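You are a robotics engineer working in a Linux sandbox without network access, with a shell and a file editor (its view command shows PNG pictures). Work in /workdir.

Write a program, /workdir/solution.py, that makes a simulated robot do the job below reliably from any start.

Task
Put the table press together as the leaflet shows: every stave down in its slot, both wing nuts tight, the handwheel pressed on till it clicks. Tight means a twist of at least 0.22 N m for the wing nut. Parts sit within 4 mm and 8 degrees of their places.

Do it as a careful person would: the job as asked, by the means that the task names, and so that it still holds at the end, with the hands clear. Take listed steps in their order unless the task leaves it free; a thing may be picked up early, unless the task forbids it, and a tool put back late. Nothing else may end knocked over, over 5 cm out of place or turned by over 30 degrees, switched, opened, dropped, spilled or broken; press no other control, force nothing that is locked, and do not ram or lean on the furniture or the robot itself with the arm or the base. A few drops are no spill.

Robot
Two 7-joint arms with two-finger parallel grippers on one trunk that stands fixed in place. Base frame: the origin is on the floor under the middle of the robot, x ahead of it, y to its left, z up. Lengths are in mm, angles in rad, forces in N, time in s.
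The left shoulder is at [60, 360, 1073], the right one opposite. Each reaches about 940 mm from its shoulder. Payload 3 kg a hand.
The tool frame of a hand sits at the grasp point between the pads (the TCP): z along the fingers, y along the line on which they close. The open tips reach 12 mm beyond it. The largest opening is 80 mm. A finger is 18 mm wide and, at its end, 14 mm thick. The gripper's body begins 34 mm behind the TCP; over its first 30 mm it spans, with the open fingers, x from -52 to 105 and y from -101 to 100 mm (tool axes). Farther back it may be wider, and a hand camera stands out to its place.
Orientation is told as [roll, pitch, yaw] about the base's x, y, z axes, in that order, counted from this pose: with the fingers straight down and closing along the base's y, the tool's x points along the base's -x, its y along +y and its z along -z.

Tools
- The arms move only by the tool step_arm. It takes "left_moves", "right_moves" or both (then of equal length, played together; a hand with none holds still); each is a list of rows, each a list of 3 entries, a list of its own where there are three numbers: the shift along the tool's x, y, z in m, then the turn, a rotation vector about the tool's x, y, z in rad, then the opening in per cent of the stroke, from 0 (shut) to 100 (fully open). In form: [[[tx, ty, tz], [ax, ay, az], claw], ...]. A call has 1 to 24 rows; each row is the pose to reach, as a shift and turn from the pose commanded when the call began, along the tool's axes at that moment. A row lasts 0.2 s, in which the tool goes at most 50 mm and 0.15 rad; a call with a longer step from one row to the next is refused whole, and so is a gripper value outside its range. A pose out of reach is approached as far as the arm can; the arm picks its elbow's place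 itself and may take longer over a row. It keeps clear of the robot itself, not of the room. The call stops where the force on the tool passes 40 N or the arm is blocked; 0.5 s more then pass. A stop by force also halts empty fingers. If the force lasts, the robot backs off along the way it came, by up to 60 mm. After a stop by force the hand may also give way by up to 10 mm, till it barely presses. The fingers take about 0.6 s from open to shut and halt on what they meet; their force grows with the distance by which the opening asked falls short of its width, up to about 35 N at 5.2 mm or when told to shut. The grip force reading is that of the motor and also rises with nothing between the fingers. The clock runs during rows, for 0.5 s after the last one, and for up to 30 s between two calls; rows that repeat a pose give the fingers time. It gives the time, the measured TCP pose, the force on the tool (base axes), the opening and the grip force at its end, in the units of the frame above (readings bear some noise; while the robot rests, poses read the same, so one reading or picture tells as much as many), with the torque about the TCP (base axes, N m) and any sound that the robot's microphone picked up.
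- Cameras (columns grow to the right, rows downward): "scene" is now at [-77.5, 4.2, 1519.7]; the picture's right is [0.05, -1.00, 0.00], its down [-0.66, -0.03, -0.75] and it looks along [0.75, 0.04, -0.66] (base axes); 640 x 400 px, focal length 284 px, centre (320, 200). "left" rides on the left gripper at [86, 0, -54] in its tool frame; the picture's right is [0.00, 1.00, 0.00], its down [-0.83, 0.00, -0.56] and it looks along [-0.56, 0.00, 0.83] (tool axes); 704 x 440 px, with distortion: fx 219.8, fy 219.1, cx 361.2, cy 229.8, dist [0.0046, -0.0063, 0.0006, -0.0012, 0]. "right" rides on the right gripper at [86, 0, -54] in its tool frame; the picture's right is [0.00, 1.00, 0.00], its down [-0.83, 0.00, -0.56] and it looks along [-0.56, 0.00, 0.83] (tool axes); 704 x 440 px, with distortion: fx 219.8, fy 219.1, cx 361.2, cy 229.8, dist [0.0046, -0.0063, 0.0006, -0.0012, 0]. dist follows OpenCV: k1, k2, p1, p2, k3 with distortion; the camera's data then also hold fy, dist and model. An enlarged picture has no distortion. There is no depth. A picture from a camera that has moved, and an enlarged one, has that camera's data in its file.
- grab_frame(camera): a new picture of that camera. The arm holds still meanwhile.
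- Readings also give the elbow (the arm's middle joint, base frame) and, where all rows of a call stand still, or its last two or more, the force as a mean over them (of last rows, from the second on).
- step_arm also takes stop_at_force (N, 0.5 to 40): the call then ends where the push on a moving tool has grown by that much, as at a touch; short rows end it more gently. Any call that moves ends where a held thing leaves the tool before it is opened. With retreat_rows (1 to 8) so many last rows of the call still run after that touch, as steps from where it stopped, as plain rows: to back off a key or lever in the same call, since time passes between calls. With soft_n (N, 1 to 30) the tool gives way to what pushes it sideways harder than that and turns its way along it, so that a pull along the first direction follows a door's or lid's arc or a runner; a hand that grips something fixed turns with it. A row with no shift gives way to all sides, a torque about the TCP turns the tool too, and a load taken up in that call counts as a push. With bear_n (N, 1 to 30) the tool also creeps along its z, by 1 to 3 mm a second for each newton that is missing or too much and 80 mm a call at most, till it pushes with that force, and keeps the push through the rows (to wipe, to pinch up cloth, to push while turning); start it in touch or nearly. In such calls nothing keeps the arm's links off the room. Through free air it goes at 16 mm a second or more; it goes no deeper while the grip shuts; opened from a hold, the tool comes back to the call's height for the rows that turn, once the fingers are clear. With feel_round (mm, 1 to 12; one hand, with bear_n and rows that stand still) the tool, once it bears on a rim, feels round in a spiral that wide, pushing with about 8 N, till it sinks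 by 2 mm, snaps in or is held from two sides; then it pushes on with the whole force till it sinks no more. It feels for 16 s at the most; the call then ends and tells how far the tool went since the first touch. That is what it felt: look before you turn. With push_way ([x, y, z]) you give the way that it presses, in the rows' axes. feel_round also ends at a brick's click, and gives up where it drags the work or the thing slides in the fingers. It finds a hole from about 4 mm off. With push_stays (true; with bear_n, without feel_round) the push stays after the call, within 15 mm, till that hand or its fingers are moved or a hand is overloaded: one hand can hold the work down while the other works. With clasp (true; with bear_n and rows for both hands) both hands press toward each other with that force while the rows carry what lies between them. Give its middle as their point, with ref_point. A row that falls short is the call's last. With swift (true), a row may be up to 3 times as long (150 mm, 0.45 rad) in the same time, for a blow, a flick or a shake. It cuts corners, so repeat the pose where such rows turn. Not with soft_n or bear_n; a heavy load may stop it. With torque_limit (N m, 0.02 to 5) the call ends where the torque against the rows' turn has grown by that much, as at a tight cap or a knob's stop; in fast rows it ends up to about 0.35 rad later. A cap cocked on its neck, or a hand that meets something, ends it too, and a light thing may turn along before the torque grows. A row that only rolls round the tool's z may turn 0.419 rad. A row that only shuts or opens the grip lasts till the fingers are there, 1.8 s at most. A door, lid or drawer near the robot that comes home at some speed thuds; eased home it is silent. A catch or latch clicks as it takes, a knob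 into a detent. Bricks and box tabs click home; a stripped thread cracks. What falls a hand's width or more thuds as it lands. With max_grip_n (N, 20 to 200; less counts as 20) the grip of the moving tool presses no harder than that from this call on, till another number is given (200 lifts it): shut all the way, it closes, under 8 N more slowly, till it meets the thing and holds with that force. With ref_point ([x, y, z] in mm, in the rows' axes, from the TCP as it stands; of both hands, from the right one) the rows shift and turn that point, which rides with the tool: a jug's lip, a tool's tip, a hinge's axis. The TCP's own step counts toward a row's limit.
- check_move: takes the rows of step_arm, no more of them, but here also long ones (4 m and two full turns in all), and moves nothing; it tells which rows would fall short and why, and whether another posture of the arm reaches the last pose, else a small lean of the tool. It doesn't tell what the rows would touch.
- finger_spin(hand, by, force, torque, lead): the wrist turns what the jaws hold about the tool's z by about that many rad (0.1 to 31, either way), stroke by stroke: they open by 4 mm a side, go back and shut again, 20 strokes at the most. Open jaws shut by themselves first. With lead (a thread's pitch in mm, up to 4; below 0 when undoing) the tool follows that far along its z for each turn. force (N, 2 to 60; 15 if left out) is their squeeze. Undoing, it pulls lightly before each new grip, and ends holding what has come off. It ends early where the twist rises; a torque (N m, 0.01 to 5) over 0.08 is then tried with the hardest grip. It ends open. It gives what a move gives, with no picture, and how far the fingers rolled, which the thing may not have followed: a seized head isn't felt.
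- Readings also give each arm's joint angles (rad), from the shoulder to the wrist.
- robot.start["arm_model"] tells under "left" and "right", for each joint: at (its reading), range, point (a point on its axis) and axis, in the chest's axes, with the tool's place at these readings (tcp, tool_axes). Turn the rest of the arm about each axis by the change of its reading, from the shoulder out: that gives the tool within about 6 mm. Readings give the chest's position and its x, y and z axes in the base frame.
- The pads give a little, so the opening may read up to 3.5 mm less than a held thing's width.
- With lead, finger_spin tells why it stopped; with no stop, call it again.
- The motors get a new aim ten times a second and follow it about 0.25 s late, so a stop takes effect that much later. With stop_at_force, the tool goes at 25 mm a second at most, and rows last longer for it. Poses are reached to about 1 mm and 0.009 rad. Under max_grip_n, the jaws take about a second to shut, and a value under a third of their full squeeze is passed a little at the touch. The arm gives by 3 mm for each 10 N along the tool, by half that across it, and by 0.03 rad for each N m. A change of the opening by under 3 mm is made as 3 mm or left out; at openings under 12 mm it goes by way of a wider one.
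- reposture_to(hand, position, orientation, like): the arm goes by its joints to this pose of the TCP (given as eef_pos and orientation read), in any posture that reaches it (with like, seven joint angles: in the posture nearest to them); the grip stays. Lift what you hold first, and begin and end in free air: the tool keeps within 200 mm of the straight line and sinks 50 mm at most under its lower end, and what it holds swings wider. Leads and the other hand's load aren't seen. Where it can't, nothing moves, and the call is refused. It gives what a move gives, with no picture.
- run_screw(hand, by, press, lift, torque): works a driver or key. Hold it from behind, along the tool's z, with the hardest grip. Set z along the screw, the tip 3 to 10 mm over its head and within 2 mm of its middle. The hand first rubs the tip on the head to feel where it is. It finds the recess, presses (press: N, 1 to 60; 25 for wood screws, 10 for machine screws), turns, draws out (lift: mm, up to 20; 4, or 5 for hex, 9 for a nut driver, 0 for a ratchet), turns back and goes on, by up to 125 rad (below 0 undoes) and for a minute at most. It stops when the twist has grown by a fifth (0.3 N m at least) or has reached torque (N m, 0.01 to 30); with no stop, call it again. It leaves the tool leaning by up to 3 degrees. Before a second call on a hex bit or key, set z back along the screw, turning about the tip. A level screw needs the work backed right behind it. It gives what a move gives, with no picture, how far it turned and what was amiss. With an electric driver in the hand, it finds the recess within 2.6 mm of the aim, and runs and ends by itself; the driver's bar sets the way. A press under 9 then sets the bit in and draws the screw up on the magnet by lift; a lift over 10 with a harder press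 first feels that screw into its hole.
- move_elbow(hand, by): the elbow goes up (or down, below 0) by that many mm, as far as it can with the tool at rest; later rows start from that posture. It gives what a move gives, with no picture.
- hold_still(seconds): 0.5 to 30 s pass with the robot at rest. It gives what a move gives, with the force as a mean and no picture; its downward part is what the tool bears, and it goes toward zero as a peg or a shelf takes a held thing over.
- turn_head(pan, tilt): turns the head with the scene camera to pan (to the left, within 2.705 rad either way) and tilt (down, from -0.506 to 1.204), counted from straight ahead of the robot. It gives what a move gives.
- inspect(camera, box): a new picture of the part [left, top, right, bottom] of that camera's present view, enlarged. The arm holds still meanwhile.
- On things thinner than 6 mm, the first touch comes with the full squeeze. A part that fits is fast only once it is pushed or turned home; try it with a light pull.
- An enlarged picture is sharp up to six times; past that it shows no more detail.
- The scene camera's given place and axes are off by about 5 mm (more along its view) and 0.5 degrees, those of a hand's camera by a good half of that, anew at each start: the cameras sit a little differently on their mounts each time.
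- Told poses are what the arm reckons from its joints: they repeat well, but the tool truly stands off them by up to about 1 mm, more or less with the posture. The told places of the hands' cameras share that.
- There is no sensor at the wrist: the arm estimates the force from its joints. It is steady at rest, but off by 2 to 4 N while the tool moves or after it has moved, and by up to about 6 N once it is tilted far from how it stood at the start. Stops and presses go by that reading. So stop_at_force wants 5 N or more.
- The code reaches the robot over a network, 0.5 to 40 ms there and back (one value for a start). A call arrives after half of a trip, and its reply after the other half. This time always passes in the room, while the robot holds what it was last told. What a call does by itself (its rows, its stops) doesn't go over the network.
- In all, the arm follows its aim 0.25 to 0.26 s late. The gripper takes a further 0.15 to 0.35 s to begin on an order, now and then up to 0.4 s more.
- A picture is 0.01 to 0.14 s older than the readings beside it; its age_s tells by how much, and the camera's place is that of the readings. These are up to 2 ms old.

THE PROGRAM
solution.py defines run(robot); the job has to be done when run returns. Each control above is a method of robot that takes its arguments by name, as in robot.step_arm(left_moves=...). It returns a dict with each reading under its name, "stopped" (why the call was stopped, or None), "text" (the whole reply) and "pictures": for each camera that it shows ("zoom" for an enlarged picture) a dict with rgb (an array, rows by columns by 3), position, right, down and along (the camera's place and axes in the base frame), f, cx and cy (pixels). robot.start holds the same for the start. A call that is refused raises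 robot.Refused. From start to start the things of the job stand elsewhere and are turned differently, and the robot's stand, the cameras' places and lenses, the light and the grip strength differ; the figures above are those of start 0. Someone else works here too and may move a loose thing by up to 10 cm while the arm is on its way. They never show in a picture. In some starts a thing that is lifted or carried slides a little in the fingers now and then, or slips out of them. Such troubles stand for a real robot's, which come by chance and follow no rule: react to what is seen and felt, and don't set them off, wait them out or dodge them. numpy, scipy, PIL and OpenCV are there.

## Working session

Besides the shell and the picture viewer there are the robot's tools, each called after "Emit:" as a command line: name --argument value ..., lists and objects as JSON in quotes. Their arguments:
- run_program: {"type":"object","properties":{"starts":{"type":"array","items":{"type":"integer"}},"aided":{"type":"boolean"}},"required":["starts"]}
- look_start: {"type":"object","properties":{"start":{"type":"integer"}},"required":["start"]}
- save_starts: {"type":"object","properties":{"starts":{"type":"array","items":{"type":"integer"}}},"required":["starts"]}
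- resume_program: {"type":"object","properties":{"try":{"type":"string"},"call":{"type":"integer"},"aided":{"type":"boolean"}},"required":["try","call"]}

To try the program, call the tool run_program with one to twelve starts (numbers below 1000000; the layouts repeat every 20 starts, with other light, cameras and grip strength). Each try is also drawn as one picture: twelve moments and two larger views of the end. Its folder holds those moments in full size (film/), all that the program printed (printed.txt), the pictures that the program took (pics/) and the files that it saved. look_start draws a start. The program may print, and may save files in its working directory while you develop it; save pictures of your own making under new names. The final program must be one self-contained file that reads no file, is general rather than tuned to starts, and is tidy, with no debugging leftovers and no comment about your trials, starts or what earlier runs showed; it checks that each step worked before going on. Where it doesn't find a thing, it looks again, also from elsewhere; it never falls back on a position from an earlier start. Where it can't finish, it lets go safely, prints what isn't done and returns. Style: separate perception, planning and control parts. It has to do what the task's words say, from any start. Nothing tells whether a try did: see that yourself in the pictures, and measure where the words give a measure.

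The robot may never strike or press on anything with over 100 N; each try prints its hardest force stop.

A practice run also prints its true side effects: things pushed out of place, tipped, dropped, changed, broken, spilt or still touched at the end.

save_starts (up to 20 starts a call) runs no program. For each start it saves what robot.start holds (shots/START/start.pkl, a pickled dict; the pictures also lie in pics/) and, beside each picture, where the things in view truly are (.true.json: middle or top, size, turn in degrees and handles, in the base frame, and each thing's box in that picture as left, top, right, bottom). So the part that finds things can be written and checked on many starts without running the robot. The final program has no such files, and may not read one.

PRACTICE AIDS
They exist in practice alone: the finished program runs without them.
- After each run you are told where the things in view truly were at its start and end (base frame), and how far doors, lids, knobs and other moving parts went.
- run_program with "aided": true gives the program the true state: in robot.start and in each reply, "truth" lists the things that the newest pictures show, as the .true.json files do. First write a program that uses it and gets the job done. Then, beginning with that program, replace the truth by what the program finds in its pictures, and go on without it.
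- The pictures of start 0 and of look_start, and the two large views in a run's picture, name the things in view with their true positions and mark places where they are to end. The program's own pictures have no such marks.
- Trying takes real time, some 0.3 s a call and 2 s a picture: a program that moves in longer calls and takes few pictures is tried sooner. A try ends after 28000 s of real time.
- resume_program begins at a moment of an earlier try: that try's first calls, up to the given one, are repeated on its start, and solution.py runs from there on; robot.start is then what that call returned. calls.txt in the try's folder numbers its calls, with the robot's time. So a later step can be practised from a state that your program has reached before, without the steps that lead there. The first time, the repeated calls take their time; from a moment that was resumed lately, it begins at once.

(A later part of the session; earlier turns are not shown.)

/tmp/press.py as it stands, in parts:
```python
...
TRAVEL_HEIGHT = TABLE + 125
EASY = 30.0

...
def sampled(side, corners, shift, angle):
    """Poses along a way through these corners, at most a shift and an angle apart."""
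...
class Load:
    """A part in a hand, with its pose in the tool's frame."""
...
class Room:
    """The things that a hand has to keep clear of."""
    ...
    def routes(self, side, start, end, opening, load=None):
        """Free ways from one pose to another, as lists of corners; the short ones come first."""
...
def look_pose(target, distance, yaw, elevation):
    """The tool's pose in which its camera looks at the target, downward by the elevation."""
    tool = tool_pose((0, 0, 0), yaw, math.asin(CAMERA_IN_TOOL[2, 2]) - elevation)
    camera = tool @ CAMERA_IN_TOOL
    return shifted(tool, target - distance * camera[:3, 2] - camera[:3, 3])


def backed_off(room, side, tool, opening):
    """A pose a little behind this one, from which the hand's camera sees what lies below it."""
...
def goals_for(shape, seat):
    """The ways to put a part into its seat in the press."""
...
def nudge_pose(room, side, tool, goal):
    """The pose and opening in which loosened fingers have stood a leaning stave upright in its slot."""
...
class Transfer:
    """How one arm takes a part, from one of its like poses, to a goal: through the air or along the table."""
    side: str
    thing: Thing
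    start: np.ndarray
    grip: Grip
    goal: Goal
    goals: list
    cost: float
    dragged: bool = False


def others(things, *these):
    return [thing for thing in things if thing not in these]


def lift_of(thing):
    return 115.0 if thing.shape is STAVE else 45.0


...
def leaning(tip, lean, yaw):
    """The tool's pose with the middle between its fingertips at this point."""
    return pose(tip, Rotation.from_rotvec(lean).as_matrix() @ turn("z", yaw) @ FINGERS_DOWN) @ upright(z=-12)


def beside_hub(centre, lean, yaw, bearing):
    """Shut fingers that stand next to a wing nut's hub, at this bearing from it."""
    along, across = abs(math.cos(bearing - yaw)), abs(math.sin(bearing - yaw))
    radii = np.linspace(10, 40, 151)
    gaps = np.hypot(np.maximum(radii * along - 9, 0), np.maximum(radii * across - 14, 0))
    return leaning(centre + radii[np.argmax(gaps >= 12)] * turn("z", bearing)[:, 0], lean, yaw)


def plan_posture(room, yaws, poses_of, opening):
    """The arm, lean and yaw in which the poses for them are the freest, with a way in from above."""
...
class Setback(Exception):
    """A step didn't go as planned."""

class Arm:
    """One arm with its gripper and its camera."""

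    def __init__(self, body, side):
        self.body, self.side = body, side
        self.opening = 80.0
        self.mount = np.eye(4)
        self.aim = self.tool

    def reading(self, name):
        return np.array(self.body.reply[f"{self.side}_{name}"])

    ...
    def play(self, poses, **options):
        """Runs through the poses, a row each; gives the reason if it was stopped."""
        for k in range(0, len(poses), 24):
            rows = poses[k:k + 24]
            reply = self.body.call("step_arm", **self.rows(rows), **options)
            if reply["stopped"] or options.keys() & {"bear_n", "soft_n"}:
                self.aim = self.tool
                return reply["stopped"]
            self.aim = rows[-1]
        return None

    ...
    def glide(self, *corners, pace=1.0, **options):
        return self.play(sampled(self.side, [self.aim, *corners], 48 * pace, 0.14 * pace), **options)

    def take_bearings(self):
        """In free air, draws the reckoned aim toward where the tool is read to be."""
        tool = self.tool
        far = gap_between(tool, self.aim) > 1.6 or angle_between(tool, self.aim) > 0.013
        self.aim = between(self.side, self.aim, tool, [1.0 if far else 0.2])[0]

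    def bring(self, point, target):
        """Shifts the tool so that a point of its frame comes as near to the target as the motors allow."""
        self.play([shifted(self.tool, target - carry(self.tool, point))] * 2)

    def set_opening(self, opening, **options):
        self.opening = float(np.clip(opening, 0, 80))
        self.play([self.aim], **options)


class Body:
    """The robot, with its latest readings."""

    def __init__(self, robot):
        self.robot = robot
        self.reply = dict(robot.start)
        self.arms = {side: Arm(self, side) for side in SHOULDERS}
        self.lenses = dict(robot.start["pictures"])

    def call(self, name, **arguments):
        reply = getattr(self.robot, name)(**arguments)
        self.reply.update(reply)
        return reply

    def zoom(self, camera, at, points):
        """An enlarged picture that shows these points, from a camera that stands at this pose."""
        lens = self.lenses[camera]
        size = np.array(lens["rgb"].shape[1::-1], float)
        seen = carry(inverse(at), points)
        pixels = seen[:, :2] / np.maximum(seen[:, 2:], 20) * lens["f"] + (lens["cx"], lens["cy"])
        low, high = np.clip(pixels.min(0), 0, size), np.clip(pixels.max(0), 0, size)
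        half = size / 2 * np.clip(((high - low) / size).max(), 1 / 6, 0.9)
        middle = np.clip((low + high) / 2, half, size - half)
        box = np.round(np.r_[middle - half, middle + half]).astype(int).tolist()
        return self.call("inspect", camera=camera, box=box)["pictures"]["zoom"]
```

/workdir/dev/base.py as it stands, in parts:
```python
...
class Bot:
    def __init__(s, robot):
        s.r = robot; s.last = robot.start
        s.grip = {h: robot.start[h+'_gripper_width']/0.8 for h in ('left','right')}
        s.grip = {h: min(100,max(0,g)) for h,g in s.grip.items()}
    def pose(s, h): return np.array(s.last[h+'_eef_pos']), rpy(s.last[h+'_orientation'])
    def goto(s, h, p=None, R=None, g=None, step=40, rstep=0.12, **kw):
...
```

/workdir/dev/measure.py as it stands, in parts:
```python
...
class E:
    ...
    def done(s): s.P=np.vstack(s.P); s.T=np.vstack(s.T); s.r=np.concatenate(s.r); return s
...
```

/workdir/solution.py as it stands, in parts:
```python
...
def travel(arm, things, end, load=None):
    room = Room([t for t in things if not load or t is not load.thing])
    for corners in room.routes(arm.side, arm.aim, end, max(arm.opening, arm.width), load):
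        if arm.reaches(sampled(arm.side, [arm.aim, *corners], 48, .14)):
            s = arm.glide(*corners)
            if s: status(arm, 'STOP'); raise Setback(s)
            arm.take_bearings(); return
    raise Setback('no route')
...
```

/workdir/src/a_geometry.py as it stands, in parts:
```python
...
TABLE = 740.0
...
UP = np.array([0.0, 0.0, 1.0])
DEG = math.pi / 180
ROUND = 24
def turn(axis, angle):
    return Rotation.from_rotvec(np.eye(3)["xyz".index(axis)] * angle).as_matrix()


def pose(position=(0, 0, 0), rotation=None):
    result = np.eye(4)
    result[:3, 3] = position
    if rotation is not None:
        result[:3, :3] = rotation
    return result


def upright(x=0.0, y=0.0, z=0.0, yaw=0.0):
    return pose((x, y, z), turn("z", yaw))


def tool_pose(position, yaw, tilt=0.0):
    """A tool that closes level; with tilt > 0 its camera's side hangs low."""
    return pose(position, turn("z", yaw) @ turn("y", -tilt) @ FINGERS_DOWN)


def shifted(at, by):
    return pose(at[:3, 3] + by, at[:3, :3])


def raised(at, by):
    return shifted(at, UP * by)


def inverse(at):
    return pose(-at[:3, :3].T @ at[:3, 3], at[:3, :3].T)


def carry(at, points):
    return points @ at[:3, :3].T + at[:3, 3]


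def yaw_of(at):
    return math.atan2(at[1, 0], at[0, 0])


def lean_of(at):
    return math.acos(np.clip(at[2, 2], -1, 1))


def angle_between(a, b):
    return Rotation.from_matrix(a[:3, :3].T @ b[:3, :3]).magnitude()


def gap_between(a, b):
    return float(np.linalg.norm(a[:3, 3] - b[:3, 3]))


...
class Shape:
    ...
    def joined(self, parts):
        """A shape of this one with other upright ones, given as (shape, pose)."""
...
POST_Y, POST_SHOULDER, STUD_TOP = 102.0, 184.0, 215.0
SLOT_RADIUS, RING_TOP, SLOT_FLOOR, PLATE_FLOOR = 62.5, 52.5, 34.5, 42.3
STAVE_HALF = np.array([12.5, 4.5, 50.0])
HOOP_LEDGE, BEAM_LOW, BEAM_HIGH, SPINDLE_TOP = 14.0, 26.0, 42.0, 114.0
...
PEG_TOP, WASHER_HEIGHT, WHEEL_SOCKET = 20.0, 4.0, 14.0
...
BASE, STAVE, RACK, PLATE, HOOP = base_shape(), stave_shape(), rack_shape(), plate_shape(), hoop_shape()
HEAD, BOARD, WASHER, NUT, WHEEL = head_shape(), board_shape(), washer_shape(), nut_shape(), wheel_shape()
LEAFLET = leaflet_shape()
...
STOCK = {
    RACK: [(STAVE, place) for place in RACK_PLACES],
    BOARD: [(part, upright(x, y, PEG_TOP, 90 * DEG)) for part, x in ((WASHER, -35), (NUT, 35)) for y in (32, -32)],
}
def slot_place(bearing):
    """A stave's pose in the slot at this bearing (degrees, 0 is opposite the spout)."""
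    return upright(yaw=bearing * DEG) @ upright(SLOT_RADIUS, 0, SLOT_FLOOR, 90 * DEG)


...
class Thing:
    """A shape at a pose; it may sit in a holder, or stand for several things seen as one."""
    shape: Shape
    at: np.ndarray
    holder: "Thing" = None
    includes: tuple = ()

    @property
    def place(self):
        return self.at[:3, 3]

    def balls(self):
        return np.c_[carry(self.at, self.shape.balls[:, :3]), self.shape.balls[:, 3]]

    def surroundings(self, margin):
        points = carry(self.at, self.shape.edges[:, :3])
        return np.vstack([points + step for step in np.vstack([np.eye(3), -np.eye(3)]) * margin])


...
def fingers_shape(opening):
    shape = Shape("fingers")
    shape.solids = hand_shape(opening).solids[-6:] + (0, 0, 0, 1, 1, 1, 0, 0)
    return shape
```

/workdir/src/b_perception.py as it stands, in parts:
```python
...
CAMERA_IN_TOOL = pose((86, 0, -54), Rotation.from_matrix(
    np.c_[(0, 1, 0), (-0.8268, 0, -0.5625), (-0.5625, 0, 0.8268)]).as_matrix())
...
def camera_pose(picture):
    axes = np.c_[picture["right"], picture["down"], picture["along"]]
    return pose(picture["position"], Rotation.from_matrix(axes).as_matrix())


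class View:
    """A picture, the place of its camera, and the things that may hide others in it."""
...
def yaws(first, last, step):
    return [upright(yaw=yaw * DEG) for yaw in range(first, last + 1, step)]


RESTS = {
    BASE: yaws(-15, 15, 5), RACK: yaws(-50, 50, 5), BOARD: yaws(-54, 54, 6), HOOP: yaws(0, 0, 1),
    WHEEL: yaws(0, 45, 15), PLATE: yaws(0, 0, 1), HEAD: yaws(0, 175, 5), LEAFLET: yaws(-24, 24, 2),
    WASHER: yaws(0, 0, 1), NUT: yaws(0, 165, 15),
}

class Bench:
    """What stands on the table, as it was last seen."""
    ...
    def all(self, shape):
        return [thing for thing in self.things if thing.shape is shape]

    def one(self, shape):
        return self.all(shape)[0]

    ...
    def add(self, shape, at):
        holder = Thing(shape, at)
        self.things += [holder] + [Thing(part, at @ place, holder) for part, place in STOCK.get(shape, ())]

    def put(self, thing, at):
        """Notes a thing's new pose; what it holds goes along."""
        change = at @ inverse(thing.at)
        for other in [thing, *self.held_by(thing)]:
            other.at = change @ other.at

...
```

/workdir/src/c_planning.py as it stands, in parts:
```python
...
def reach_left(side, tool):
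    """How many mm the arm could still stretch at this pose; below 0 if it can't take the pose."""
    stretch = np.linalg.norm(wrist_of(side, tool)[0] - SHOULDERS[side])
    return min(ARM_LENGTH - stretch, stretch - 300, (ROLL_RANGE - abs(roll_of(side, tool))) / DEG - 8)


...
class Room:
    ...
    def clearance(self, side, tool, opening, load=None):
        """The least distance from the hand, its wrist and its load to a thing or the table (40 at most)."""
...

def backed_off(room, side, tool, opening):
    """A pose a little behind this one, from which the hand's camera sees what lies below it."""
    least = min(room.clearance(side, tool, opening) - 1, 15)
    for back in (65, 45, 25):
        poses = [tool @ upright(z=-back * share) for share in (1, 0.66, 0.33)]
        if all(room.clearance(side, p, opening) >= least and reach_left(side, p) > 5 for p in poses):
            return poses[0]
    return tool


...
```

```bash
cd /workdir; python3 - <<'E'
s=open('src/d_control.py').read()
s=s.replace('''class Arm:
    """One arm''','''PARKS = {"left": tool_pose((420, 470, 1120), 0), "right": tool_pose((420, -470, 1120), 0)}
PECKS = 1.1 * np.array([(0, 0), (1, 0), (-1, 0), (0, 1), (0, -1), (1, 1), (-1, -1), (1, -1), (-1, 1),
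                        (2, 0), (-2, 0), (0, 2), (0, -2)])
CREEP, SLOW = 0.035, 0.1
FORK_OPENING, TWIST_WANTED = 23.0, 0.5


class Arm:
    """One arm''')
s=s.replace('''        self.mount = np.eye(4)
        self.aim''','''        self.mount = np.eye(4)
        self.load = None
        self.aim''')
s=s.replace('''    @property
    def force(self):
        return self.reading("wrist_force")
''','''    def twist_about(self, point):
        """The torque on the tool about the upright line through this point, in N m."""
        lever = (self.tool[:3, 3] - point) / 1000
        return float((self.reading("torque") + np.cross(lever, self.reading("wrist_force")))[2])

    def look(self, points, things):
        if self.load:
            self.load.thing.at = self.tool @ self.load.grip
        picture = self.body.zoom(self.side, self.tool @ CAMERA_IN_TOOL, points)
        return View(picture, self.mount, things + [Thing(fingers_shape(round(self.width)), self.tool)])
''')
s=s.replace('''            if reply["stopped"] or options.keys() & {"bear_n", "soft_n"}:
                self.aim = self.tool
                return reply["stopped"]
''','''            if reply["stopped"]:
                self.aim = self.tool
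                if self.load and "left the tool" in reply["stopped"]:
                    raise Setback(f"the {self.load.thing.shape.name} slipped out of the fingers")
                return reply["stopped"]
''')
s=s.replace('''    def take_bearings(self):
        """In free air, draws the reckoned aim toward where the tool is read to be."""
        tool = self.tool
''','''    def move(self, *corners, pace=1.0, **options):
        """A glide that is to meet nothing; the reckoned aim is then drawn toward where the tool is read to be."""
        if self.glide(*corners, pace=pace, **options):
            raise Setback(f"the {self.side} hand met something on its way")
        tool = self.tool
''')
s=s.replace('''    def bring(self''','''    def travel(self, things, end):
        """Goes to a pose by a way that is free of the things."""
        room = Room(others(things, self.load.thing) if self.load else things)
        for corners in room.routes(self.side, self.aim, end, max(self.opening, self.width), self.load):
            if self.reaches(sampled(self.side, [self.aim, *corners], 48, 0.14)):
                return self.move(*corners)
        raise Setback(f"the {self.side} hand finds no free way")

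    def bring(self''')
s=s.replace('''        self.play([self.aim], **options)
''','''        self.play([self.aim], **options)

    def grasp(self, thing, tool, grip):
        """Comes down around a part and shuts the fingers on it."""
        self.move(raised(tool, 22), pace=0.5)
        self.move(tool, pace=SLOT_PACE, stop_at_force=12)
        self.set_opening(0)
        if abs(self.width - grip.width + 1) > 3:
            raise Setback(f"the fingers missed the {thing.shape.name}")
        self.load = Load(thing, inverse(grip.tool))

    def release(self, opening):
        self.load.thing.at = self.tool @ self.load.grip
        self.load = None
        self.set_opening(opening)

    def sink(self, depth, force=8):
        """Creeps straight down until something pushes back; tells whether it did."""
        return bool(self.glide(raised(self.tool, -depth), pace=CREEP, stop_at_force=force))

    def wiggle(self, width):
        """Rocks the tool to and fro in all directions while it presses down lightly."""
        top = self.tool
        self.play([pose(top[:3, 3] + width * math.sin(k * math.pi / 4) * turn("z", k * math.pi / 12)[:, 0] - 2 * UP,
                        turn("z", 0.01 * width * math.sin(1.1 * k)) @ top[:3, :3]) for k in range(24)])

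    def insert(self, goal):
        """Lowers the load into its goal; where it meets an edge, it tries again a little to the side."""
        def height():
            return (self.tool @ self.load.grip - goal.at)[2, 3]

        for peck in PECKS:
            self.bring(self.load.grip[:3, 3], goal.at[:3, 3] + (*peck, goal.entry + 3))
            self.sink(height() + 1.5)
            for width in (1.0, 1.6, 2.2):
                if goal.slack < height() < goal.entry - 4:
                    self.wiggle(width)
                    self.sink(height() + 1.5)
            if height() <= goal.slack:
                return
            self.glide(raised(self.aim, goal.entry + 3 - height()), pace=SLOT_PACE)
        raise Setback(f"the {self.load.thing.shape.name} doesn't go in")

    def crank(self, poses):
        """Shut fingers go round a wing nut and push it along until it resists."""
        self.move(poses[0], pace=SLOT_PACE, stop_at_force=10)
        self.play(poses[1:], stop_at_force=10)
        self.move(raised(self.aim, 30), pace=0.3)

    def twist(self, poses, centre):
        """Open fingers turn both wings of a nut, step by step; tells whether the twist got high enough."""
        self.move(poses[0], pace=SLOT_PACE, stop_at_force=10)
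        idle, tight = self.twist_about(centre), False
        for k in range(1, len(poses)):
            self.play([poses[k]] * 2)
            tight = self.twist_about(centre) - idle >= TWIST_WANTED or self.width > FORK_OPENING + 4.2
            if tight:
                break
        self.play(poses[max(k - 5, 0):k][::-1])
        self.move(raised(self.aim, 35), pace=0.3)
        return tight
'''.replace('SLOT_PACE','SLOW'))
s=s.replace('''        self.lenses = dict(robot.start["pictures"])
''','''        self.lenses = dict(robot.start["pictures"])
        self.scene_mount = np.eye(4)
        self.clicks = 0
''')
s=s.replace('''        self.reply.update(reply)
        return reply
''','''        self.reply.update(reply)
        self.clicks += "click" in reply["text"]
        return reply

    def look(self, points, things):
        picture = self.zoom("scene", camera_pose(self.lenses["scene"]), points)
        return View(picture, self.scene_mount, things)
''')
open('src/d_control.py','w').write(s)
s=open('src/c_planning.py').read()
s=s.replace('EASY = 30.0','EASY = 42.0')
open('src/c_planning.py','w').write(s)
E
cat > src/e_job.py <<'E'


# =============================================================================
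# The job: the leaflet's steps, each one checked before the next
# =============================================================================

STRIPS = [((560, 1020), (y - 190, y + 190)) for y in (-380, 0, 380)]
SEEN, SEEN_AFAR = 0.55, 0.42
ATTEMPTS = 6

STAVE_TOP = SLOT_FLOOR + 2 * STAVE_HALF[2]
BEAM_TOP = POST_SHOULDER + BEAM_HIGH - BEAM_LOW
SIDES = (("left", POST_Y), ("right", -POST_Y))
STEPS = [
    ("the strainer plate", PLATE, upright(z=PLATE_FLOOR)),
    *((f"the stave at {bearing} degrees", STAVE, slot_place(bearing))
      for bearing in (0, 30, -30, 60, -60, -90, 90, 120, -120, 150, -150, 180)),
    ("the hoop", HOOP, upright(z=STAVE_TOP - HOOP_LEDGE)),
    ("the press head", HEAD, upright(z=POST_SHOULDER - BEAM_LOW)),
    *((f"the {side} washer", WASHER, upright(0, y, BEAM_TOP)) for side, y in SIDES),
    *((f"the {side} wing nut", NUT, upright(0, y, BEAM_TOP + WASHER_HEIGHT)) for side, y in SIDES),
    ("the handwheel", WHEEL, upright(z=POST_SHOULDER - BEAM_LOW + SPINDLE_TOP - WHEEL_SOCKET)),
]


class Job:
    def __init__(self, robot):
        self.body = Body(robot)
        self.bench = Bench()
        self.done = {}

    @property
    def things(self):
        return self.bench.things

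    @property
    def base(self):
        return self.bench.one(BASE)

    # ----- finding things -----

    def use(self, side):
        """Gives that arm, with the other one out of the way."""
        for arm in self.body.arms.values():
            if arm.side != side and gap_between(arm.aim, PARKS[arm.side]) > 20:
                arm.travel(self.things, PARKS[arm.side])
        return self.body.arms.get(side)

    def scene_looks(self):
        self.use(None)
        return [(self.body.look(np.array([[x0, (y0 + y1) / 2, TABLE], [x1, (y0 + y1) / 2, TABLE + 140]]), self.things),
                 ((x0, x1), (y0, y1))) for (x0, x1), (y0, y1) in STRIPS]

    def overlook(self, side, y):
        arm = self.use(side)
        arm.opening = 80.0
        arm.travel(self.things, look_pose(np.array([790, y, TABLE]), 430, 0, 62 * DEG))
        return arm

    def hand_looks(self):
        looks = []
        for area in STRIPS:
            y = np.mean(area[1])
            arm = self.overlook("left" if y > 0 else "right", y)
            looks.append((arm.look(np.array(list(product(*area, [TABLE]))), self.things), area))
        return looks

    def locate(self, thing, looks=None):
        """Searches the whole table for a thing: with the scene camera, then with the hands'."""
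        found = find(thing, looks or self.scene_looks(), RESTS[thing.shape.name])
        if found.support < SEEN_AFAR:
            found = find(thing, self.hand_looks(), RESTS[thing.shape.name])
        if found.support < SEEN_AFAR:
            raise Setback(f"the {thing.shape.name} isn't to be seen")
        return found.at

    def survey(self):
        for arm in self.body.arms.values():
            arm.move(PARKS[arm.side])
        looks = self.scene_looks()
        for shape in (BASE, RACK, BOARD, HOOP, WHEEL, PLATE, HEAD):
            self.bench.add(shape, self.locate(Thing(shape.joined(STOCK.get(shape, [])), np.eye(4)), looks))
        behind = ((self.base.place[0] + 130, self.base.place[0] + 390), (-260, 260))
        view = self.body.look(np.array(list(product(*behind, (TABLE, TABLE + 300)))), self.things)
        found = find(Thing(LEAFLET, np.eye(4)), [(view, behind)], RESTS[LEAFLET.name])
        if found.support > 0.3:
            self.bench.add(LEAFLET, found.at)
        for side, way in (("right", -1), ("left", 1)):
            self.calibrate(self.use(side), way)
            arm = self.overlook(side, self.base.place[1] + 250 * way)
            for thing in self.things[1:]:
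                if not thing.holder and thing.shape is not LEAFLET and (thing.place - self.base.place)[1] * way > 0:
                    self.sight(arm, thing, 16)

    def calibrate(self, arm, way):
        """Measures the base, and how this hand's camera and the scene camera sit on their mounts."""
        base, views = self.base, []
        for yaw, elevation in ((0, 55), (-70 * way, 60), (20 * way, 42)):
            arm.travel(self.things, look_pose(base.place + 50 * UP, 300, yaw * DEG, elevation * DEG))
            views.append(arm.look(carry(base.at, np.array(list(product((-110, 110), (-130, 130), [50])))), self.things))
        guess = Thing(BASE, base.at, includes=(base,))
        guess.at = match(views[0], guess, (36, 36, 3, 0.01, 0.01, 0.06)).at
        at, arm.mount = calibrate(views, guess)
        if min(match(view, replace(guess, at=at), (1, 1, 1, 0.005, 0.005, 0.005)).support for view in views) < SEEN:
            raise Setback("the base can't be measured")
        change = level(at) @ inverse(level(base.at))
        for thing in self.things:
            thing.at = change @ thing.at
        base.at = at
        told = camera_pose(self.body.lenses["scene"])
        self.body.scene_mount = inverse(told) @ change @ told @ self.body.scene_mount

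    def sight(self, arm, thing, span):
        """Measures a thing on the table that is within a span of where it is expected; tells if it is."""
        self.bench.put(thing, level(thing.at, self.base.place[2]))
        whole = self.bench.whole(thing)
        turning = 0.005 if thing.shape.symmetry == ROUND else 0.55 if thing.shape is WHEEL else 0.1
        found = match(arm.look(whole.surroundings(span + 8), self.things), whole, (span, span, 1, 0.005, 0.005, turning))
        if found.support >= SEEN:
            self.bench.put(thing, level(found.at))
        return found.support >= SEEN

    # ----- moving parts -----

    def approach(self, transfer):
        """Goes to a part and looks at it; tells whether it is where the plan took it to be."""
        arm, thing = self.use(transfer.side), transfer.thing
        above = raised(transfer.start @ transfer.grip.tool, 40)
        arm.opening = transfer.grip.opening
        arm.travel(self.things, backed_off(Room(others(self.things, thing)), arm.side, above, arm.opening))
        before, sought = thing.at, thing.holder or thing
        if not self.sight(arm, sought, 8):
            whole = self.bench.whole(sought)
            self.bench.put(sought, self.locate(whole))
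        transfer.start = thing.at @ inverse(before) @ transfer.start
        if thing.shape in (PLATE, HOOP, WHEEL):
            transfer.start = pose(thing.place, turn("z", yaw_of(before) - yaw_of(thing.at)) @ transfer.start[:3, :3])
        return gap_between(before, thing.at) < 3.5 and (thing.shape is WHEEL or angle_between(before, thing.at) < 0.05)

    def measure_load(self, arm, margin=15):
        """Sees how the part sits in the fingers; gives the view."""
        load = arm.load
        load.thing.at = arm.tool @ load.grip
        view = arm.look(load.thing.surroundings(margin), self.things)
        spin = 0.08 if load.thing.shape in (HEAD, NUT, WHEEL) else 0.01
        found = match(view, load.thing, (3, 0.7, 3, 0.025, 0.06, spin), arm.tool)
        if found.support < 0.7:
            wide = match(view, load.thing, (12, 1, 14, 0.03, 0.35, spin), arm.tool)
            found = wide if wide.support > found.support + 0.1 else found
        if found.support < 0.45:
            raise Setback(f"the {load.thing.shape.name} isn't seen in the fingers")
        load.grip, load.thing.at = inverse(arm.tool) @ found.at, found.at
        return view

    def carry_out(self, transfer):
        """Takes a part and puts it into its goal; gives the arm, which stays above it."""
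        arm, thing, grip, goal = self.body.arms[transfer.side], transfer.thing, transfer.grip, transfer.goal
        tool = transfer.start @ grip.tool
        arm.move(raised(tool, 40), pace=0.6)
        arm.grasp(thing, tool, grip)
        thing.holder = None
        if transfer.dragged:
            arm.move(shifted(tool, (goal.at - transfer.start)[:3, 3] * (1, 1, 0)), pace=0.2)
            arm.release(grip.opening)
            arm.move(raised(arm.aim, 45), pace=0.5)
            return arm
        arm.move(raised(tool, 20), pace=0.15)
        arm.move(raised(tool, lift_of(thing)), pace=0.6)
        arm.travel(self.things, raised(goal.at, goal.drop) @ inverse(arm.load.grip))
        self.measure_load(arm)
        arm.move(raised(goal.at, goal.drop) @ inverse(arm.load.grip),
                 raised(goal.at, goal.entry + 7) @ inverse(arm.load.grip), pace=0.4)
        view = self.measure_load(arm, 45)
        base = match(view, self.base, (1.5, 1.5, 1, 0.004, 0.004, 0.006))
        change = base.at @ inverse(self.base.at) if base.support > 0.65 and base.count > 60 else np.eye(4)
        goal = replace(goal, at=change @ goal.at, mouth=None if goal.mouth is None else change @ goal.mouth)
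        arm.move(raised(goal.at, goal.entry + 4) @ inverse(arm.load.grip), pace=0.2)
        arm.insert(goal)
        if thing.shape is WHEEL and transfer.seating:
            self.press_home(arm)
        if goal.lean:
            upright_pose, opening, _ = nudge_pose(Room(others(self.things, thing)), arm.side, arm.tool, goal)
            if upright_pose is None:
                raise Setback("there is no room to stand the stave up")
            arm.release(opening)
            arm.move(upright_pose, pace=0.08)
        else:
            arm.release(grip.opening)
        arm.move(raised(arm.aim, 40), pace=0.4)
        return arm

    def press_home(self, arm):
        clicks = self.body.clicks
        for force in (20, 30, 36):
            arm.sink(25, force)
            if self.body.clicks > clicks:
                return
        raise Setback("the handwheel doesn't click")

    def check_seat(self, arm, thing, seat):
        """Looks at a part that was put into a seat; gives its pose there."""
        thing.at = shifted(seat, 0) if thing.shape.symmetry == 2 and thing.shape is not NUT else pose(
            seat[:3, 3], level(thing.at)[:3, :3])
        arm.travel(self.things, backed_off(Room(self.things), arm.side, arm.aim, arm.opening))
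        spin = {NUT: 1.6, WHEEL: 0.55}.get(thing.shape, 0.03)
        found = match(arm.look(thing.surroundings(20), self.things), thing, (3, 3, 14, 0.04, 0.04, spin))
        if found.support < SEEN:
            raise Setback(f"the {thing.shape.name} isn't seen in its place")
        return found.at

    def fit(self, shape, place):
        """Brings a loose part of this shape into its place in the press."""
        for _ in range(12):
            seat = self.base.at @ place
            goals = goals_for(shape, seat)
            loose = [part for part in self.bench.all(shape) if part.holder is not self.base]
            transfer = plan_next(self.things, sorted(loose, key=lambda part: bool(part.holder))[:4], goals)
            if not transfer:
                raise Setback(f"no arm can bring the {shape.name} to its place")
            if not self.approach(transfer):
                continue
            transfer.seating = transfer.goals is goals
            arm, thing = self.carry_out(transfer), transfer.thing
            if transfer.seating:
                thing.holder = self.base
                at = self.check_seat(arm, thing, seat)
                if shape is NUT:
                    thing.at = at
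                    self.tighten(thing, seat)
                elif gap_between(at, seat) > 3:
                    raise Setback(f"the {shape.name} isn't down")
                return thing
            if thing.shape is STAVE:
                thing.at, thing.holder = transfer.goals[0].at, self.bench.one(RACK)
        raise Setback(f"the {shape.name} keeps getting away")

    def tighten(self, nut, seat):
        """Runs a wing nut down its stud and twists it tight."""
        room = Room(others(self.things, nut, *self.bench.all(WASHER)))
        centre = seat[:3, 3]
        posture = plan_posture(room, np.arange(-120, 121, 30) * DEG, lambda lean, yaw: [
            beside_hub(centre + 9 * UP, lean, yaw, bearing) for bearing in np.arange(0, 360, 45) * DEG], 0)
        if not posture:
            raise Setback("no hand can go round the wing nut")
        side, lean, yaw = posture
        arm, first = self.use(side), yaw_of(nut.at) + math.pi / 2
        poses = [beside_hub(centre + UP * (9 + max(7.2 - k * 1.25 / 24, 0)), lean, yaw, first - k * math.pi / 12)
                 for k in range(24 * 8 + 1)]
        arm.opening = 0.0
        arm.travel(self.things, raised(poses[0], 35))
        arm.crank(poses)
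        for _ in range(ATTEMPTS):
            nut.at = self.check_seat(arm, nut, seat)

            def stroke(lean, yaw, step=15):
                return [leaning(centre + 6 * UP, lean, yaw - k * DEG) for k in range(0, 91, step)]

            posture = plan_posture(room, yaw_of(nut.at) - 15 * DEG + np.array([0, math.pi]), stroke, FORK_OPENING + 5)
            if not posture:
                raise Setback("no hand can twist the wing nut")
            arm, poses = self.use(posture[0]), stroke(*posture[1:], 5)
            arm.opening = FORK_OPENING
            arm.travel(self.things, raised(poses[0], 40))
            if arm.twist(poses, centre):
                nut.at = self.check_seat(arm, nut, seat)
                if gap_between(nut.at, seat) < 2.5:
                    return
        raise Setback("the wing nut doesn't get tight")

    def step(self, name, shape, place):
        self.done[name] = self.fit(shape, place)

    def run(self):
        try:
            self.survey()
            for step in STEPS:
                self.step(*step)
        except Setback as trouble:
            print("Gave up:", trouble)
        self.use(None)


def run(robot):
    Job(robot).run()
E
python3 - <<'E'
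s=open('/workdir/src/a_geometry.py').read()
s=s.replace('''def lean_of(at):''','''def level(at, height=None):
    """The nearest upright pose, at another height if one is given."""
    return upright(*at[:2, 3], at[2, 3] if height is None else height, yaw_of(at))


def lean_of(at):''')
open('/workdir/src/a_geometry.py','w').write(s)
s=open('/workdir/src/b_perception.py').read()
s=s.replace('''RESTS = {
    BASE: yaws(-15, 15, 5), RACK: yaws(-50, 50, 5), BOARD: yaws(-54, 54, 6), HOOP: yaws(0, 0, 1),
    WHEEL: yaws(0, 45, 15), PLATE: yaws(0, 0, 1), HEAD: yaws(0, 175, 5), LEAFLET: yaws(-24, 24, 2),
    WASHER: yaws(0, 0, 1), NUT: yaws(0, 165, 15),
}''','''RESTS = {shape.name: rests for shape, rests in (
    (BASE, yaws(-15, 15, 5)), (RACK, yaws(-50, 50, 5)), (BOARD, yaws(-54, 54, 6)), (HOOP, yaws(0, 0, 1)),
    (WHEEL, yaws(0, 45, 15)), (PLATE, yaws(0, 0, 1)), (HEAD, yaws(0, 175, 5)), (LEAFLET, yaws(-24, 24, 2)),
    (WASHER, yaws(0, 0, 1)), (NUT, yaws(0, 165, 15)),
)}''')
open('/workdir/src/b_perception.py','w').write(s)
s=open('/workdir/src/c_planning.py').read()
s=s.replace('''    dragged: bool = False
''','''    dragged: bool = False
    seating: bool = False
''')
open('/workdir/src/c_planning.py','w').write(s)
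E
cat > dev/log.py <<'E'
# development only: logging and state snapshots around the job
import time, pickle, os, sys
np.set_printoptions(precision=1, suppress=True, linewidth=200)
LOG = {'calls': 0, 't0': time.time()}
def show(at): return f"{at[:3,3]}r{np.degrees(Rotation.from_matrix(at[:3,:3]).as_euler('xyz'))}"
def say(*a): print(f"[{LOG['calls']}]", *a, flush=True)
_call, _reaches, _match, _find, _plan_next, _step, _cal = Body.call, Arm.reaches, match, find, plan_next, Job.step, calibrate
def call(self, name, **k):
    r = _call(self, name, **k); LOG['calls'] += 1; LOG['clock'] = r.get('clock', LOG.get('clock'))
    extra = [l for l in r['text'].split('\n') if any(w in l for w in ('sound', 'click', 'thud', 'crack', 'heard', 'micro'))]
    if name == 'step_arm' and (r['stopped'] or extra):
        s = 'left' if 'left_moves' in k else 'right'
        say('STOP', (r['stopped'] or '')[:70], extra, 'F', np.array(r[s + '_wrist_force']), 'p', np.array(r[s + '_eef_pos']), 'w', r[s + '_gripper_width'])
    return r
def reaches(self, poses):
    ok = _reaches(self, poses); LOG['calls'] += LOG.get('count_checks', 1)
    if not ok: say('falls short', self.side, show(poses[-1]))
    return ok
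def match(view, thing, spans, frame=None, keep=3):
    m = _match(view, thing, spans, frame, keep)
    if not LOG.get('quiet'): say(f'  see {thing.shape.name} d{show(inverse(thing.at) @ m.at)} s={m.support:.2f} n={m.count}')
    return m
def find(thing, looks, rests):
    LOG['quiet'] = 1; m = _find(thing, looks, rests); LOG['quiet'] = 0
    say(f'  find {thing.shape.name} {show(m.at)} s={m.support:.2f} n={m.count}'); return m
def calibrate(views, thing):
    LOG['quiet'] = 1; r = _cal(views, thing); LOG['quiet'] = 0; say('calib', show(r[0]), show(r[1])); return r
def plan_next(things, parts, goals):
    t0 = time.time(); t = _plan_next(things, parts, goals)
    say('plan', t and f"{t.side} {t.thing.shape.name} at {t.start[:2,3]} tilt {np.degrees(math.acos(-t.grip.tool[2,2])):.0f} lean {t.goal.lean/DEG:.0f} cost {t.cost:.0f}" + ('' if t.goals is goals else f' {"DRAG" if t.dragged else "RELAY"} {show(t.goal.at)}'), f'{time.time()-t0:.0f}s')
    return t
def traced(cls, name, after):
    old = getattr(cls, name)
    def new(self, *a, **k):
        r = old(self, *a, **k); say(' ', name, after(self, r, *a)); return r
    setattr(cls, name, new)
traced(Arm, 'grasp', lambda s, r, *a: f'w={s.width}')
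traced(Arm, 'sink', lambda s, r, *a: f'{r} ' + (f"{(s.tool @ s.load.grip - LOG['goal'].at)[:3,3]}" if s.load else ''))
traced(Arm, 'wiggle', lambda s, r, *a: a)
traced(Arm, 'twist_about', lambda s, r, *a: f'{r:.2f} w={s.width}')
_insert = Arm.insert
def insert(self, goal): LOG['goal'] = goal; return _insert(self, goal)
_init = Setback.__init__
def setback(self, *a): _init(self, *a); say('SETBACK', *a)
SHAPES = {s.name: s for s in (BASE, STAVE, RACK, PLATE, HOOP, HEAD, BOARD, WASHER, NUT, WHEEL, LEAFLET)}
def snapshot(job):
    T = job.things; ix = lambda t: None if t is None else T.index(t)
    return dict(things=[(t.shape.name, t.at, ix(t.holder)) for t in T], done={k: ix(v) for k, v in job.done.items()}, lenses=job.body.lenses,
                scene=job.body.scene_mount, arms={s: (a.mount, a.aim, a.opening) for s, a in job.body.arms.items()}, calls=LOG['calls'])
def restore(job, d):
    T = job.bench.things = [Thing(SHAPES[n], at) for n, at, _ in d['things']]
    for t, (_, _, h) in zip(T, d['things']): t.holder = None if h is None else T[h]
    job.done = {k: T[v] for k, v in d['done'].items()}; job.body.lenses = d['lenses']; job.body.scene_mount = d['scene']; LOG['calls'] = d['calls']
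    for s, a in job.body.arms.items(): a.mount, a.aim, a.opening = d['arms'][s]
def step(self, name, *a):
    if name in self.done: return
    if STOP_AT and STOP_AT in name: raise SystemExit
    k = [s[0] for s in STEPS].index(name)
    pickle.dump(snapshot(self), open(f'state{k}.pkl', 'wb'))
    say(f"=== {k} {name} clock={LOG.get('clock')} real={time.time()-LOG['t0']:.0f}")
    return _step(self, name, *a)
Body.call, Arm.reaches, Arm.insert, Job.step, Setback.__init__ = call, reaches, insert, step, setback
def run(robot):
    job = Job(robot)
    if RESUME: restore(job, pickle.load(open(RESUME, 'rb'))); job.survey = lambda: None
    try: job.run()
    except SystemExit: pass
    say(f"end clock={LOG.get('clock')} real={time.time()-LOG['t0']:.0f}")
    print('\n'.join(['.' * 60] * 30))
E
cat > dev/build.py <<'E'
"""python3 dev/build.py [-|dev [RUN K] [stop=NAME] [extra.py]]: writes solution.py; also /tmp/press.py (library only)."""
import sys,glob,pickle
lib=''.join(open(f).read() for f in sorted(glob.glob('/workdir/src/[a-z]_*.py')))
open('/tmp/press.py','w').write(lib)
a=sys.argv[1:]
if a[:1]==['-']: sys.exit()
if a[:1]==['dev']:
    stop=[x[5:] for x in a if x.startswith('stop=')]; extra=[x for x in a if x.endswith('.py')]; a=[x for x in a if '=' not in x and x not in extra]
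    path=None
    if len(a)>1:
        path=glob.glob(f'/workdir/runs/{a[1]}*/state{a[2]}.pkl')[0]; print(path,'call',pickle.load(open(path,'rb'))['calls'])
    lib+=f'\n\nRESUME, STOP_AT = {path!r}, {stop[0] if stop else None!r}\n'+open('/workdir/dev/log.py').read()+''.join(open(x).read() for x in extra)
open('/workdir/solution.py','w').write(lib)
E
python3 dev/build.py dev; python3 -m pyflakes solution.py 2>&1 | head; head -20 runs/019*/calls.txt
```

```text
python3.13: No module named pyflakes
1 0.1 s check_move
2 1.4 s step_arm
3 1.5 s check_move
4 4.0 s step_arm
5 4.0 s inspect
6 4.1 s check_move
7 6.8 s step_arm
8 6.9 s inspect
9 7.0 s check_move
10 9.8 s step_arm
```

Emit:
run_program --starts '[0]'

```text
start 0: the program ran to its end; ended at 43 s after 34 calls; force stops 0; side effects: none; picture: runs/020_start0/film.png
truly, at the start (base frame, mm): strainer plate middle [911.0, 445.0, 754.0], turned 148.0 degrees; hoop middle [866.0, 246.0, 755.0], turned 92.0 degrees; press head middle [886.0, -135.0, 797.0], turned -103.0 degrees; stave middle [628.0, 414.0, 798.0], turned -85.0 degrees; stave middle [632.0, 368.0, 798.0], turned -85.0 degrees; stave middle [637.0, 322.0, 798.0], turned -85.0 degrees; stave middle [641.0, 276.0, 798.0], turned -85.0 degrees; stave middle [674.0, 418.0, 798.0], turned -85.0 degrees; stave middle [678.0, 372.0, 798.0], turned -85.0 degrees; stave middle [682.0, 326.0, 798.0], turned -85.0 degrees; stave middle [687.0, 281.0, 798.0], turned -85.0 degrees; stave middle [719.0, 422.0, 798.0], turned -85.0 degrees; stave middle [724.0, 377.0, 798.0], turned -85.0 degrees; stave middle [728.0, 331.0, 798.0], turned -85.0 degrees; stave middle [733.0, 285.0, 798.0], turned -85.0 degrees; washer middle [644.0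, -273.0, 762.0], turned -77.0 degrees
truly, at the end (base frame, mm): strainer plate middle [911.0, 445.0, 754.0], turned 148.0 degrees; hoop middle [866.0, 246.0, 755.0], turned 92.0 degrees; press head middle [886.0, -135.0, 797.0], turned -103.0 degrees; stave middle [628.0, 414.0, 798.0], turned -85.0 degrees; stave middle [632.0, 368.0, 798.0], turned -85.0 degrees; stave middle [637.0, 322.0, 798.0], turned -85.0 degrees; stave middle [641.0, 276.0, 798.0], turned -85.0 degrees; stave middle [674.0, 418.0, 798.0], turned -85.0 degrees; stave middle [678.0, 372.0, 798.0], turned -85.0 degrees; stave middle [682.0, 326.0, 798.0], turned -85.0 degrees; stave middle [687.0, 281.0, 798.0], turned -85.0 degrees; stave middle [719.0, 422.0, 798.0], turned -85.0 degrees; stave middle [724.0, 377.0, 798.0], turned -85.0 degrees; stave middle [728.0, 331.0, 798.0], turned -85.0 degrees; stave middle [733.0, 285.0, 798.0], turned -85.0 degrees; washer middle [644.0, -273.0, 762.0], turned -77.0 degrees
4]r[ 180.    -4.2 -110. ]
[25] falls short right [771.8 -18.8 990.4]r[ 180.    -4.2 -110. ]
[26] falls short right [771.8 -18.8 990.4]r[ 180.    -4.2 -110. ]
[27] falls short right [771.8 -18.8 990.4]r[ 180.    -4.2 -110. ]
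[28] falls short right [771.8 -18.8 990.4]r[ 180.    -4.2 -110. ]
[29] falls short right [771.8 -18.8 990.4]r[ 180.    -4.2 -110. ]
[30] falls short right [771.8 -18.8 990.4]r[ 180.    -4.2 -110. ]
[31] falls short right [771.8 -18.8 990.4]r[ 180.    -4.2 -110. ]
[32] falls short right [771.8 -18.8 990.4]r[ 180.    -4.2 -110. ]
[32] SETBACK the right hand finds no free way
Gave up: the right hand finds no free way
[34] end clock=42.5 real=67
............................................................
............................................................
............................................................
............................................................
............................................................
............................................................
............................................................
............................................................
............................................................
............................................................
............................................................
............................................................
............................................................
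............................................................
............................................................
............................................................
............................................................
............................................................
............................................................
............................................................
............................................................
............................................................
............................................................
............................................................
............................................................
............................................................
............................................................
............................................................
............................................................
............................................................
```

```bash
cd /workdir; grep -v '^\.\.\.' runs/020*/printed.txt | cut -c1-190 | head -120
```

```text
[5]   find base [795.2  45.3 740.8]r[-0.1 -0.3 -0. ] s=0.64 n=475
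[5]   find rack [682.4 346.8 740.9]r[-0.1  0.   5.5] s=0.54 n=590
[5]   find board [ 688.2 -305.   740.5]r[-0.1 -0.1 12.5] s=0.68 n=424
[5]   find hoop [872.2 243.1 740. ]r[ 0.  -0.1 -0. ] s=0.76 n=120
[5]   find handwheel [662.2  21.1 740.1]r[-0.  -0.  47.3] s=0.86 n=133
[5]   find strainer plate [917.8 444.  740.2]r[ 0. -0. -0.] s=0.75 n=100
[5]   find press head [ 891.9 -141.   740.2]r[  0.    0.  167.1] s=0.73 n=154
[6]   find leaflet [1021.3  -17.2  740.7]r[-0.1 -0.1  6.8] s=0.81 n=93
[10] falls short right [771.8 -18.8 990.4]r[ 180.    -4.2 -110. ]
[11] falls short right [771.8 -18.8 990.4]r[ 180.    -4.2 -110. ]
[12] falls short right [771.8 -18.8 990.4]r[ 180.    -4.2 -110. ]
[13] falls short right [771.8 -18.8 990.4]r[ 180.    -4.2 -110. ]
[14] falls short right [771.8 -18.8 990.4]r[ 180.    -4.2 -110. ]
[15] falls short right [771.8 -18.8 990.4]r[ 180.    -4.2 -110. ]
[16] falls short right [771.8 -18.8 990.4]r[ 180.    -4.2 -110. ]
[17] falls short right [771.8 -18.8 990.4]r[ 180.    -4.2 -110. ]
[18] falls short right [771.8 -18.8 990.4]r[ 180.    -4.2 -110. ]
[19] falls short right [771.8 -18.8 990.4]r[ 180.    -4.2 -110. ]
[20] falls short right [771.8 -18.8 990.4]r[ 180.    -4.2 -110. ]
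[21] falls short right [771.8 -18.8 990.4]r[ 180.    -4.2 -110. ]
[22] falls short right [771.8 -18.8 990.4]r[ 180.    -4.2 -110. ]
[23] falls short right [771.8 -18.8 990.4]r[ 180.    -4.2 -110. ]
[24] falls short right [771.8 -18.8 990.4]r[ 180.    -4.2 -110. ]
[25] falls short right [771.8 -18.8 990.4]r[ 180.    -4.2 -110. ]
[26] falls short right [771.8 -18.8 990.4]r[ 180.    -4.2 -110. ]
[27] falls short right [771.8 -18.8 990.4]r[ 180.    -4.2 -110. ]
[28] falls short right [771.8 -18.8 990.4]r[ 180.    -4.2 -110. ]
[29] falls short right [771.8 -18.8 990.4]r[ 180.    -4.2 -110. ]
[30] falls short right [771.8 -18.8 990.4]r[ 180.    -4.2 -110. ]
[31] falls short right [771.8 -18.8 990.4]r[ 180.    -4.2 -110. ]
[32] falls short right [771.8 -18.8 990.4]r[ 180.    -4.2 -110. ]
[32] SETBACK the right hand finds no free way
Gave up: the right hand finds no free way
[34] end clock=42.5 real=67
```

```bash
cd /workdir; python3 - <<'E'
s=open('dev/log.py').read()
s=s.replace("    if not ok: say('falls short', self.side, show(poses[-1]))","""    if not ok and LOG.get('short') != show(poses[-1]):
        LOG['short'] = show(poses[-1]); say('falls short', self.side, show(self.aim), show(poses[-1]), self.reading('joint angles').round(2).tolist(), str(LOG['check'])[:500])""")
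s=s.replace("    ok = _reaches(self, poses); LOG","""    robot = self.body.robot
    class Spy:
        def check_move(_, **k): LOG['check'] = robot.check_move(**k); return LOG['check']
    self.body.robot = Spy(); ok = _reaches(self, poses); self.body.robot = robot; LOG""")
s=s.replace("print('\\n'.join(['.' * 60] * 30))","print('.' * 2000)")
open('dev/log.py','w').write(s)
E
python3 dev/build.py dev; cat > dev/p <<'E'
#!/bin/sh
# dev/p RUN [from] [to] : log of a run
grep -v '^\.\.\.' /workdir/runs/$1*/printed.txt -h | cut -c1-${W:-170} | sed -n "${2:-1},${3:-\$}p"
E
chmod +x dev/p
```

```text
(no output)
```

Emit:
run_program --starts '[0]'

```text
start 0: the program ran to its end; ended at 34 s after 34 calls; force stops 0; side effects: none; picture: runs/021_start0/film.png
truly, at the start (base frame, mm): strainer plate middle [911.0, 445.0, 754.0], turned 148.0 degrees; hoop middle [866.0, 246.0, 755.0], turned 92.0 degrees; press head middle [886.0, -135.0, 797.0], turned -103.0 degrees; stave middle [628.0, 414.0, 798.0], turned -85.0 degrees; stave middle [632.0, 368.0, 798.0], turned -85.0 degrees; stave middle [637.0, 322.0, 798.0], turned -85.0 degrees; stave middle [641.0, 276.0, 798.0], turned -85.0 degrees; stave middle [674.0, 418.0, 798.0], turned -85.0 degrees; stave middle [678.0, 372.0, 798.0], turned -85.0 degrees; stave middle [682.0, 326.0, 798.0], turned -85.0 degrees; stave middle [687.0, 281.0, 798.0], turned -85.0 degrees; stave middle [719.0, 422.0, 798.0], turned -85.0 degrees; stave middle [724.0, 377.0, 798.0], turned -85.0 degrees; stave middle [728.0, 331.0, 798.0], turned -85.0 degrees; stave middle [733.0, 285.0, 798.0], turned -85.0 degrees; washer middle [644.0, -273.0, 762.0], turned -77.0 degrees
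truly, at the end (base frame, mm): strainer plate middle [911.0, 445.0, 754.0], turned 148.0 degrees; hoop middle [866.0, 246.0, 755.0], turned 92.0 degrees; press head middle [886.0, -135.0, 797.0], turned -103.0 degrees; stave middle [628.0, 414.0, 798.0], turned -85.0 degrees; stave middle [632.0, 368.0, 798.0], turned -85.0 degrees; stave middle [637.0, 322.0, 798.0], turned -85.0 degrees; stave middle [641.0, 276.0, 798.0], turned -85.0 degrees; stave middle [674.0, 418.0, 798.0], turned -85.0 degrees; stave middle [678.0, 372.0, 798.0], turned -85.0 degrees; stave middle [682.0, 326.0, 798.0], turned -85.0 degrees; stave middle [687.0, 281.0, 798.0], turned -85.0 degrees; stave middle [719.0, 422.0, 798.0], turned -85.0 degrees; stave middle [724.0, 377.0, 798.0], turned -85.0 degrees; stave middle [728.0, 331.0, 798.0], turned -85.0 degrees; stave middle [733.0, 285.0, 798.0], turned -85.0 degrees; washer middle [644.0, -273.0, 762.0], turned -77.0 degrees
rad; no clear posture reaches the last pose from here; it does with the tool turned by [0.105, -0.244, 0.017] rad about the base axes)', 'right hand would fall short': 'row 9 (row 9: the arm is stretched; short by 6.0 mm and 0.07 rad; no clear posture reaches the last pose from here; it does with the tool turned by [0.105, -0.244, 0.017] rad about the base axes)', 'pictures': {}}
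[32] SETBACK the right hand finds no free way
Gave up: the right hand finds no free way
[34] end clock=33.7 real=58
................................................................................................................................................................................................................................................................................................................................................................................................................................................................................................................................................................................................................................................................................................................................................................................................................................................................................................................................................................................................................................................................................................................................................................................................................................................................................................................................................................................................................................................................................................................................................................................................................................................................................................................................................................................................................................................................................................................................................................................................................................................................................
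```

```bash
cd /workdir; W=900 dev/p 021 9
```

```text
[10] falls short right [709.6  45.2 983.7]r[180.    0.8 180. ] [771.7 -19.2 990.5]r[-180.    -4.2 -110. ] [0.61, 0.81, -0.09, 1.09, 0.06, 1.24, 0.54] {'stopped': None, 'text': 'right hand would fall short: row 9 (row 9: the arm is stretched; short by 6.0 mm and 0.07 rad; no clear posture reaches the last pose from here; it does with the tool turned by [0.105, -0.244, 0.017] rad about the base axes)', 'right hand would fall short': 'row 9 (row 9: the arm is stretched; short by 6.0 mm and 0.07 rad; no clear posture reaches the last pose from here; it does with the tool turned by [0.105, -0.244, 0.017] rad about the base axes)', 'pictures': {}}
[32] SETBACK the right hand finds no free way
Gave up: the right hand finds no free way
[34] end clock=33.7 real=58
```

```bash
cd /workdir; python3 - <<'E'
s=open('dev/log.py').read()
s=s.replace("str(LOG['check'])[:500]","LOG['check']['text'][:260]").replace("'.' * 2000","'.' * 2500")
open('dev/log.py','w').write(s)
s=open('src/c_planning.py').read()
s=s.replace('''def backed_off(''','''def vantage(room, side, target, distance, yaw, elevation):
    """The pose nearest to such a look that the arm reaches with room to spare."""
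    for lower, back in sorted(product(range(7), range(5)), key=sum):
        tool = look_pose(target, distance, yaw * (1 - back / 5), elevation - lower * 5 * DEG)
        if reach_left(side, tool) > 12 and room.clearance(side, tool, 80) > 25:
            break
    return tool


def backed_off(''')
open('src/c_planning.py','w').write(s)
s=open('src/e_job.py').read()
s=s.replace('''    def overlook(self, side, y):
        arm = self.use(side)
        arm.opening = 80.0
        arm.travel(self.things, look_pose(np.array([790, y, TABLE]), 430, 0, 62 * DEG))
        return arm
''','''    def face(self, side, target, distance, yaw=0, elevation=60):
        """Brings a hand's camera to look at a point from this distance; the angles are in degrees."""
        arm = self.use(side)
        arm.opening = 80.0
        arm.travel(self.things, vantage(Room(self.things), side, target, distance, yaw * DEG, elevation * DEG))
        return arm
''')
s=s.replace('''self.overlook("left" if y > 0 else "right", y)''','''self.face("left" if y > 0 else "right", np.array([790, y, TABLE]), 430)''')
s=s.replace('''            self.calibrate(self.use(side), way)
            arm = self.overlook(side, self.base.place[1] + 250 * way)''','''            self.calibrate(side, way)
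            arm = self.face(side, self.base.place + (0, 250 * way, 0), 430)''')
s=s.replace("def calibrate(self, arm, way)","def calibrate(self, side, way)")
s=s.replace("            arm.travel(self.things, look_pose(base.place + 50 * UP, 300, yaw * DEG, elevation * DEG))","            arm = self.face(side, base.place + 50 * UP, 300, yaw, elevation)")
open('src/e_job.py','w').write(s)
E
python3 dev/build.py dev
```

```text
(no output)
```

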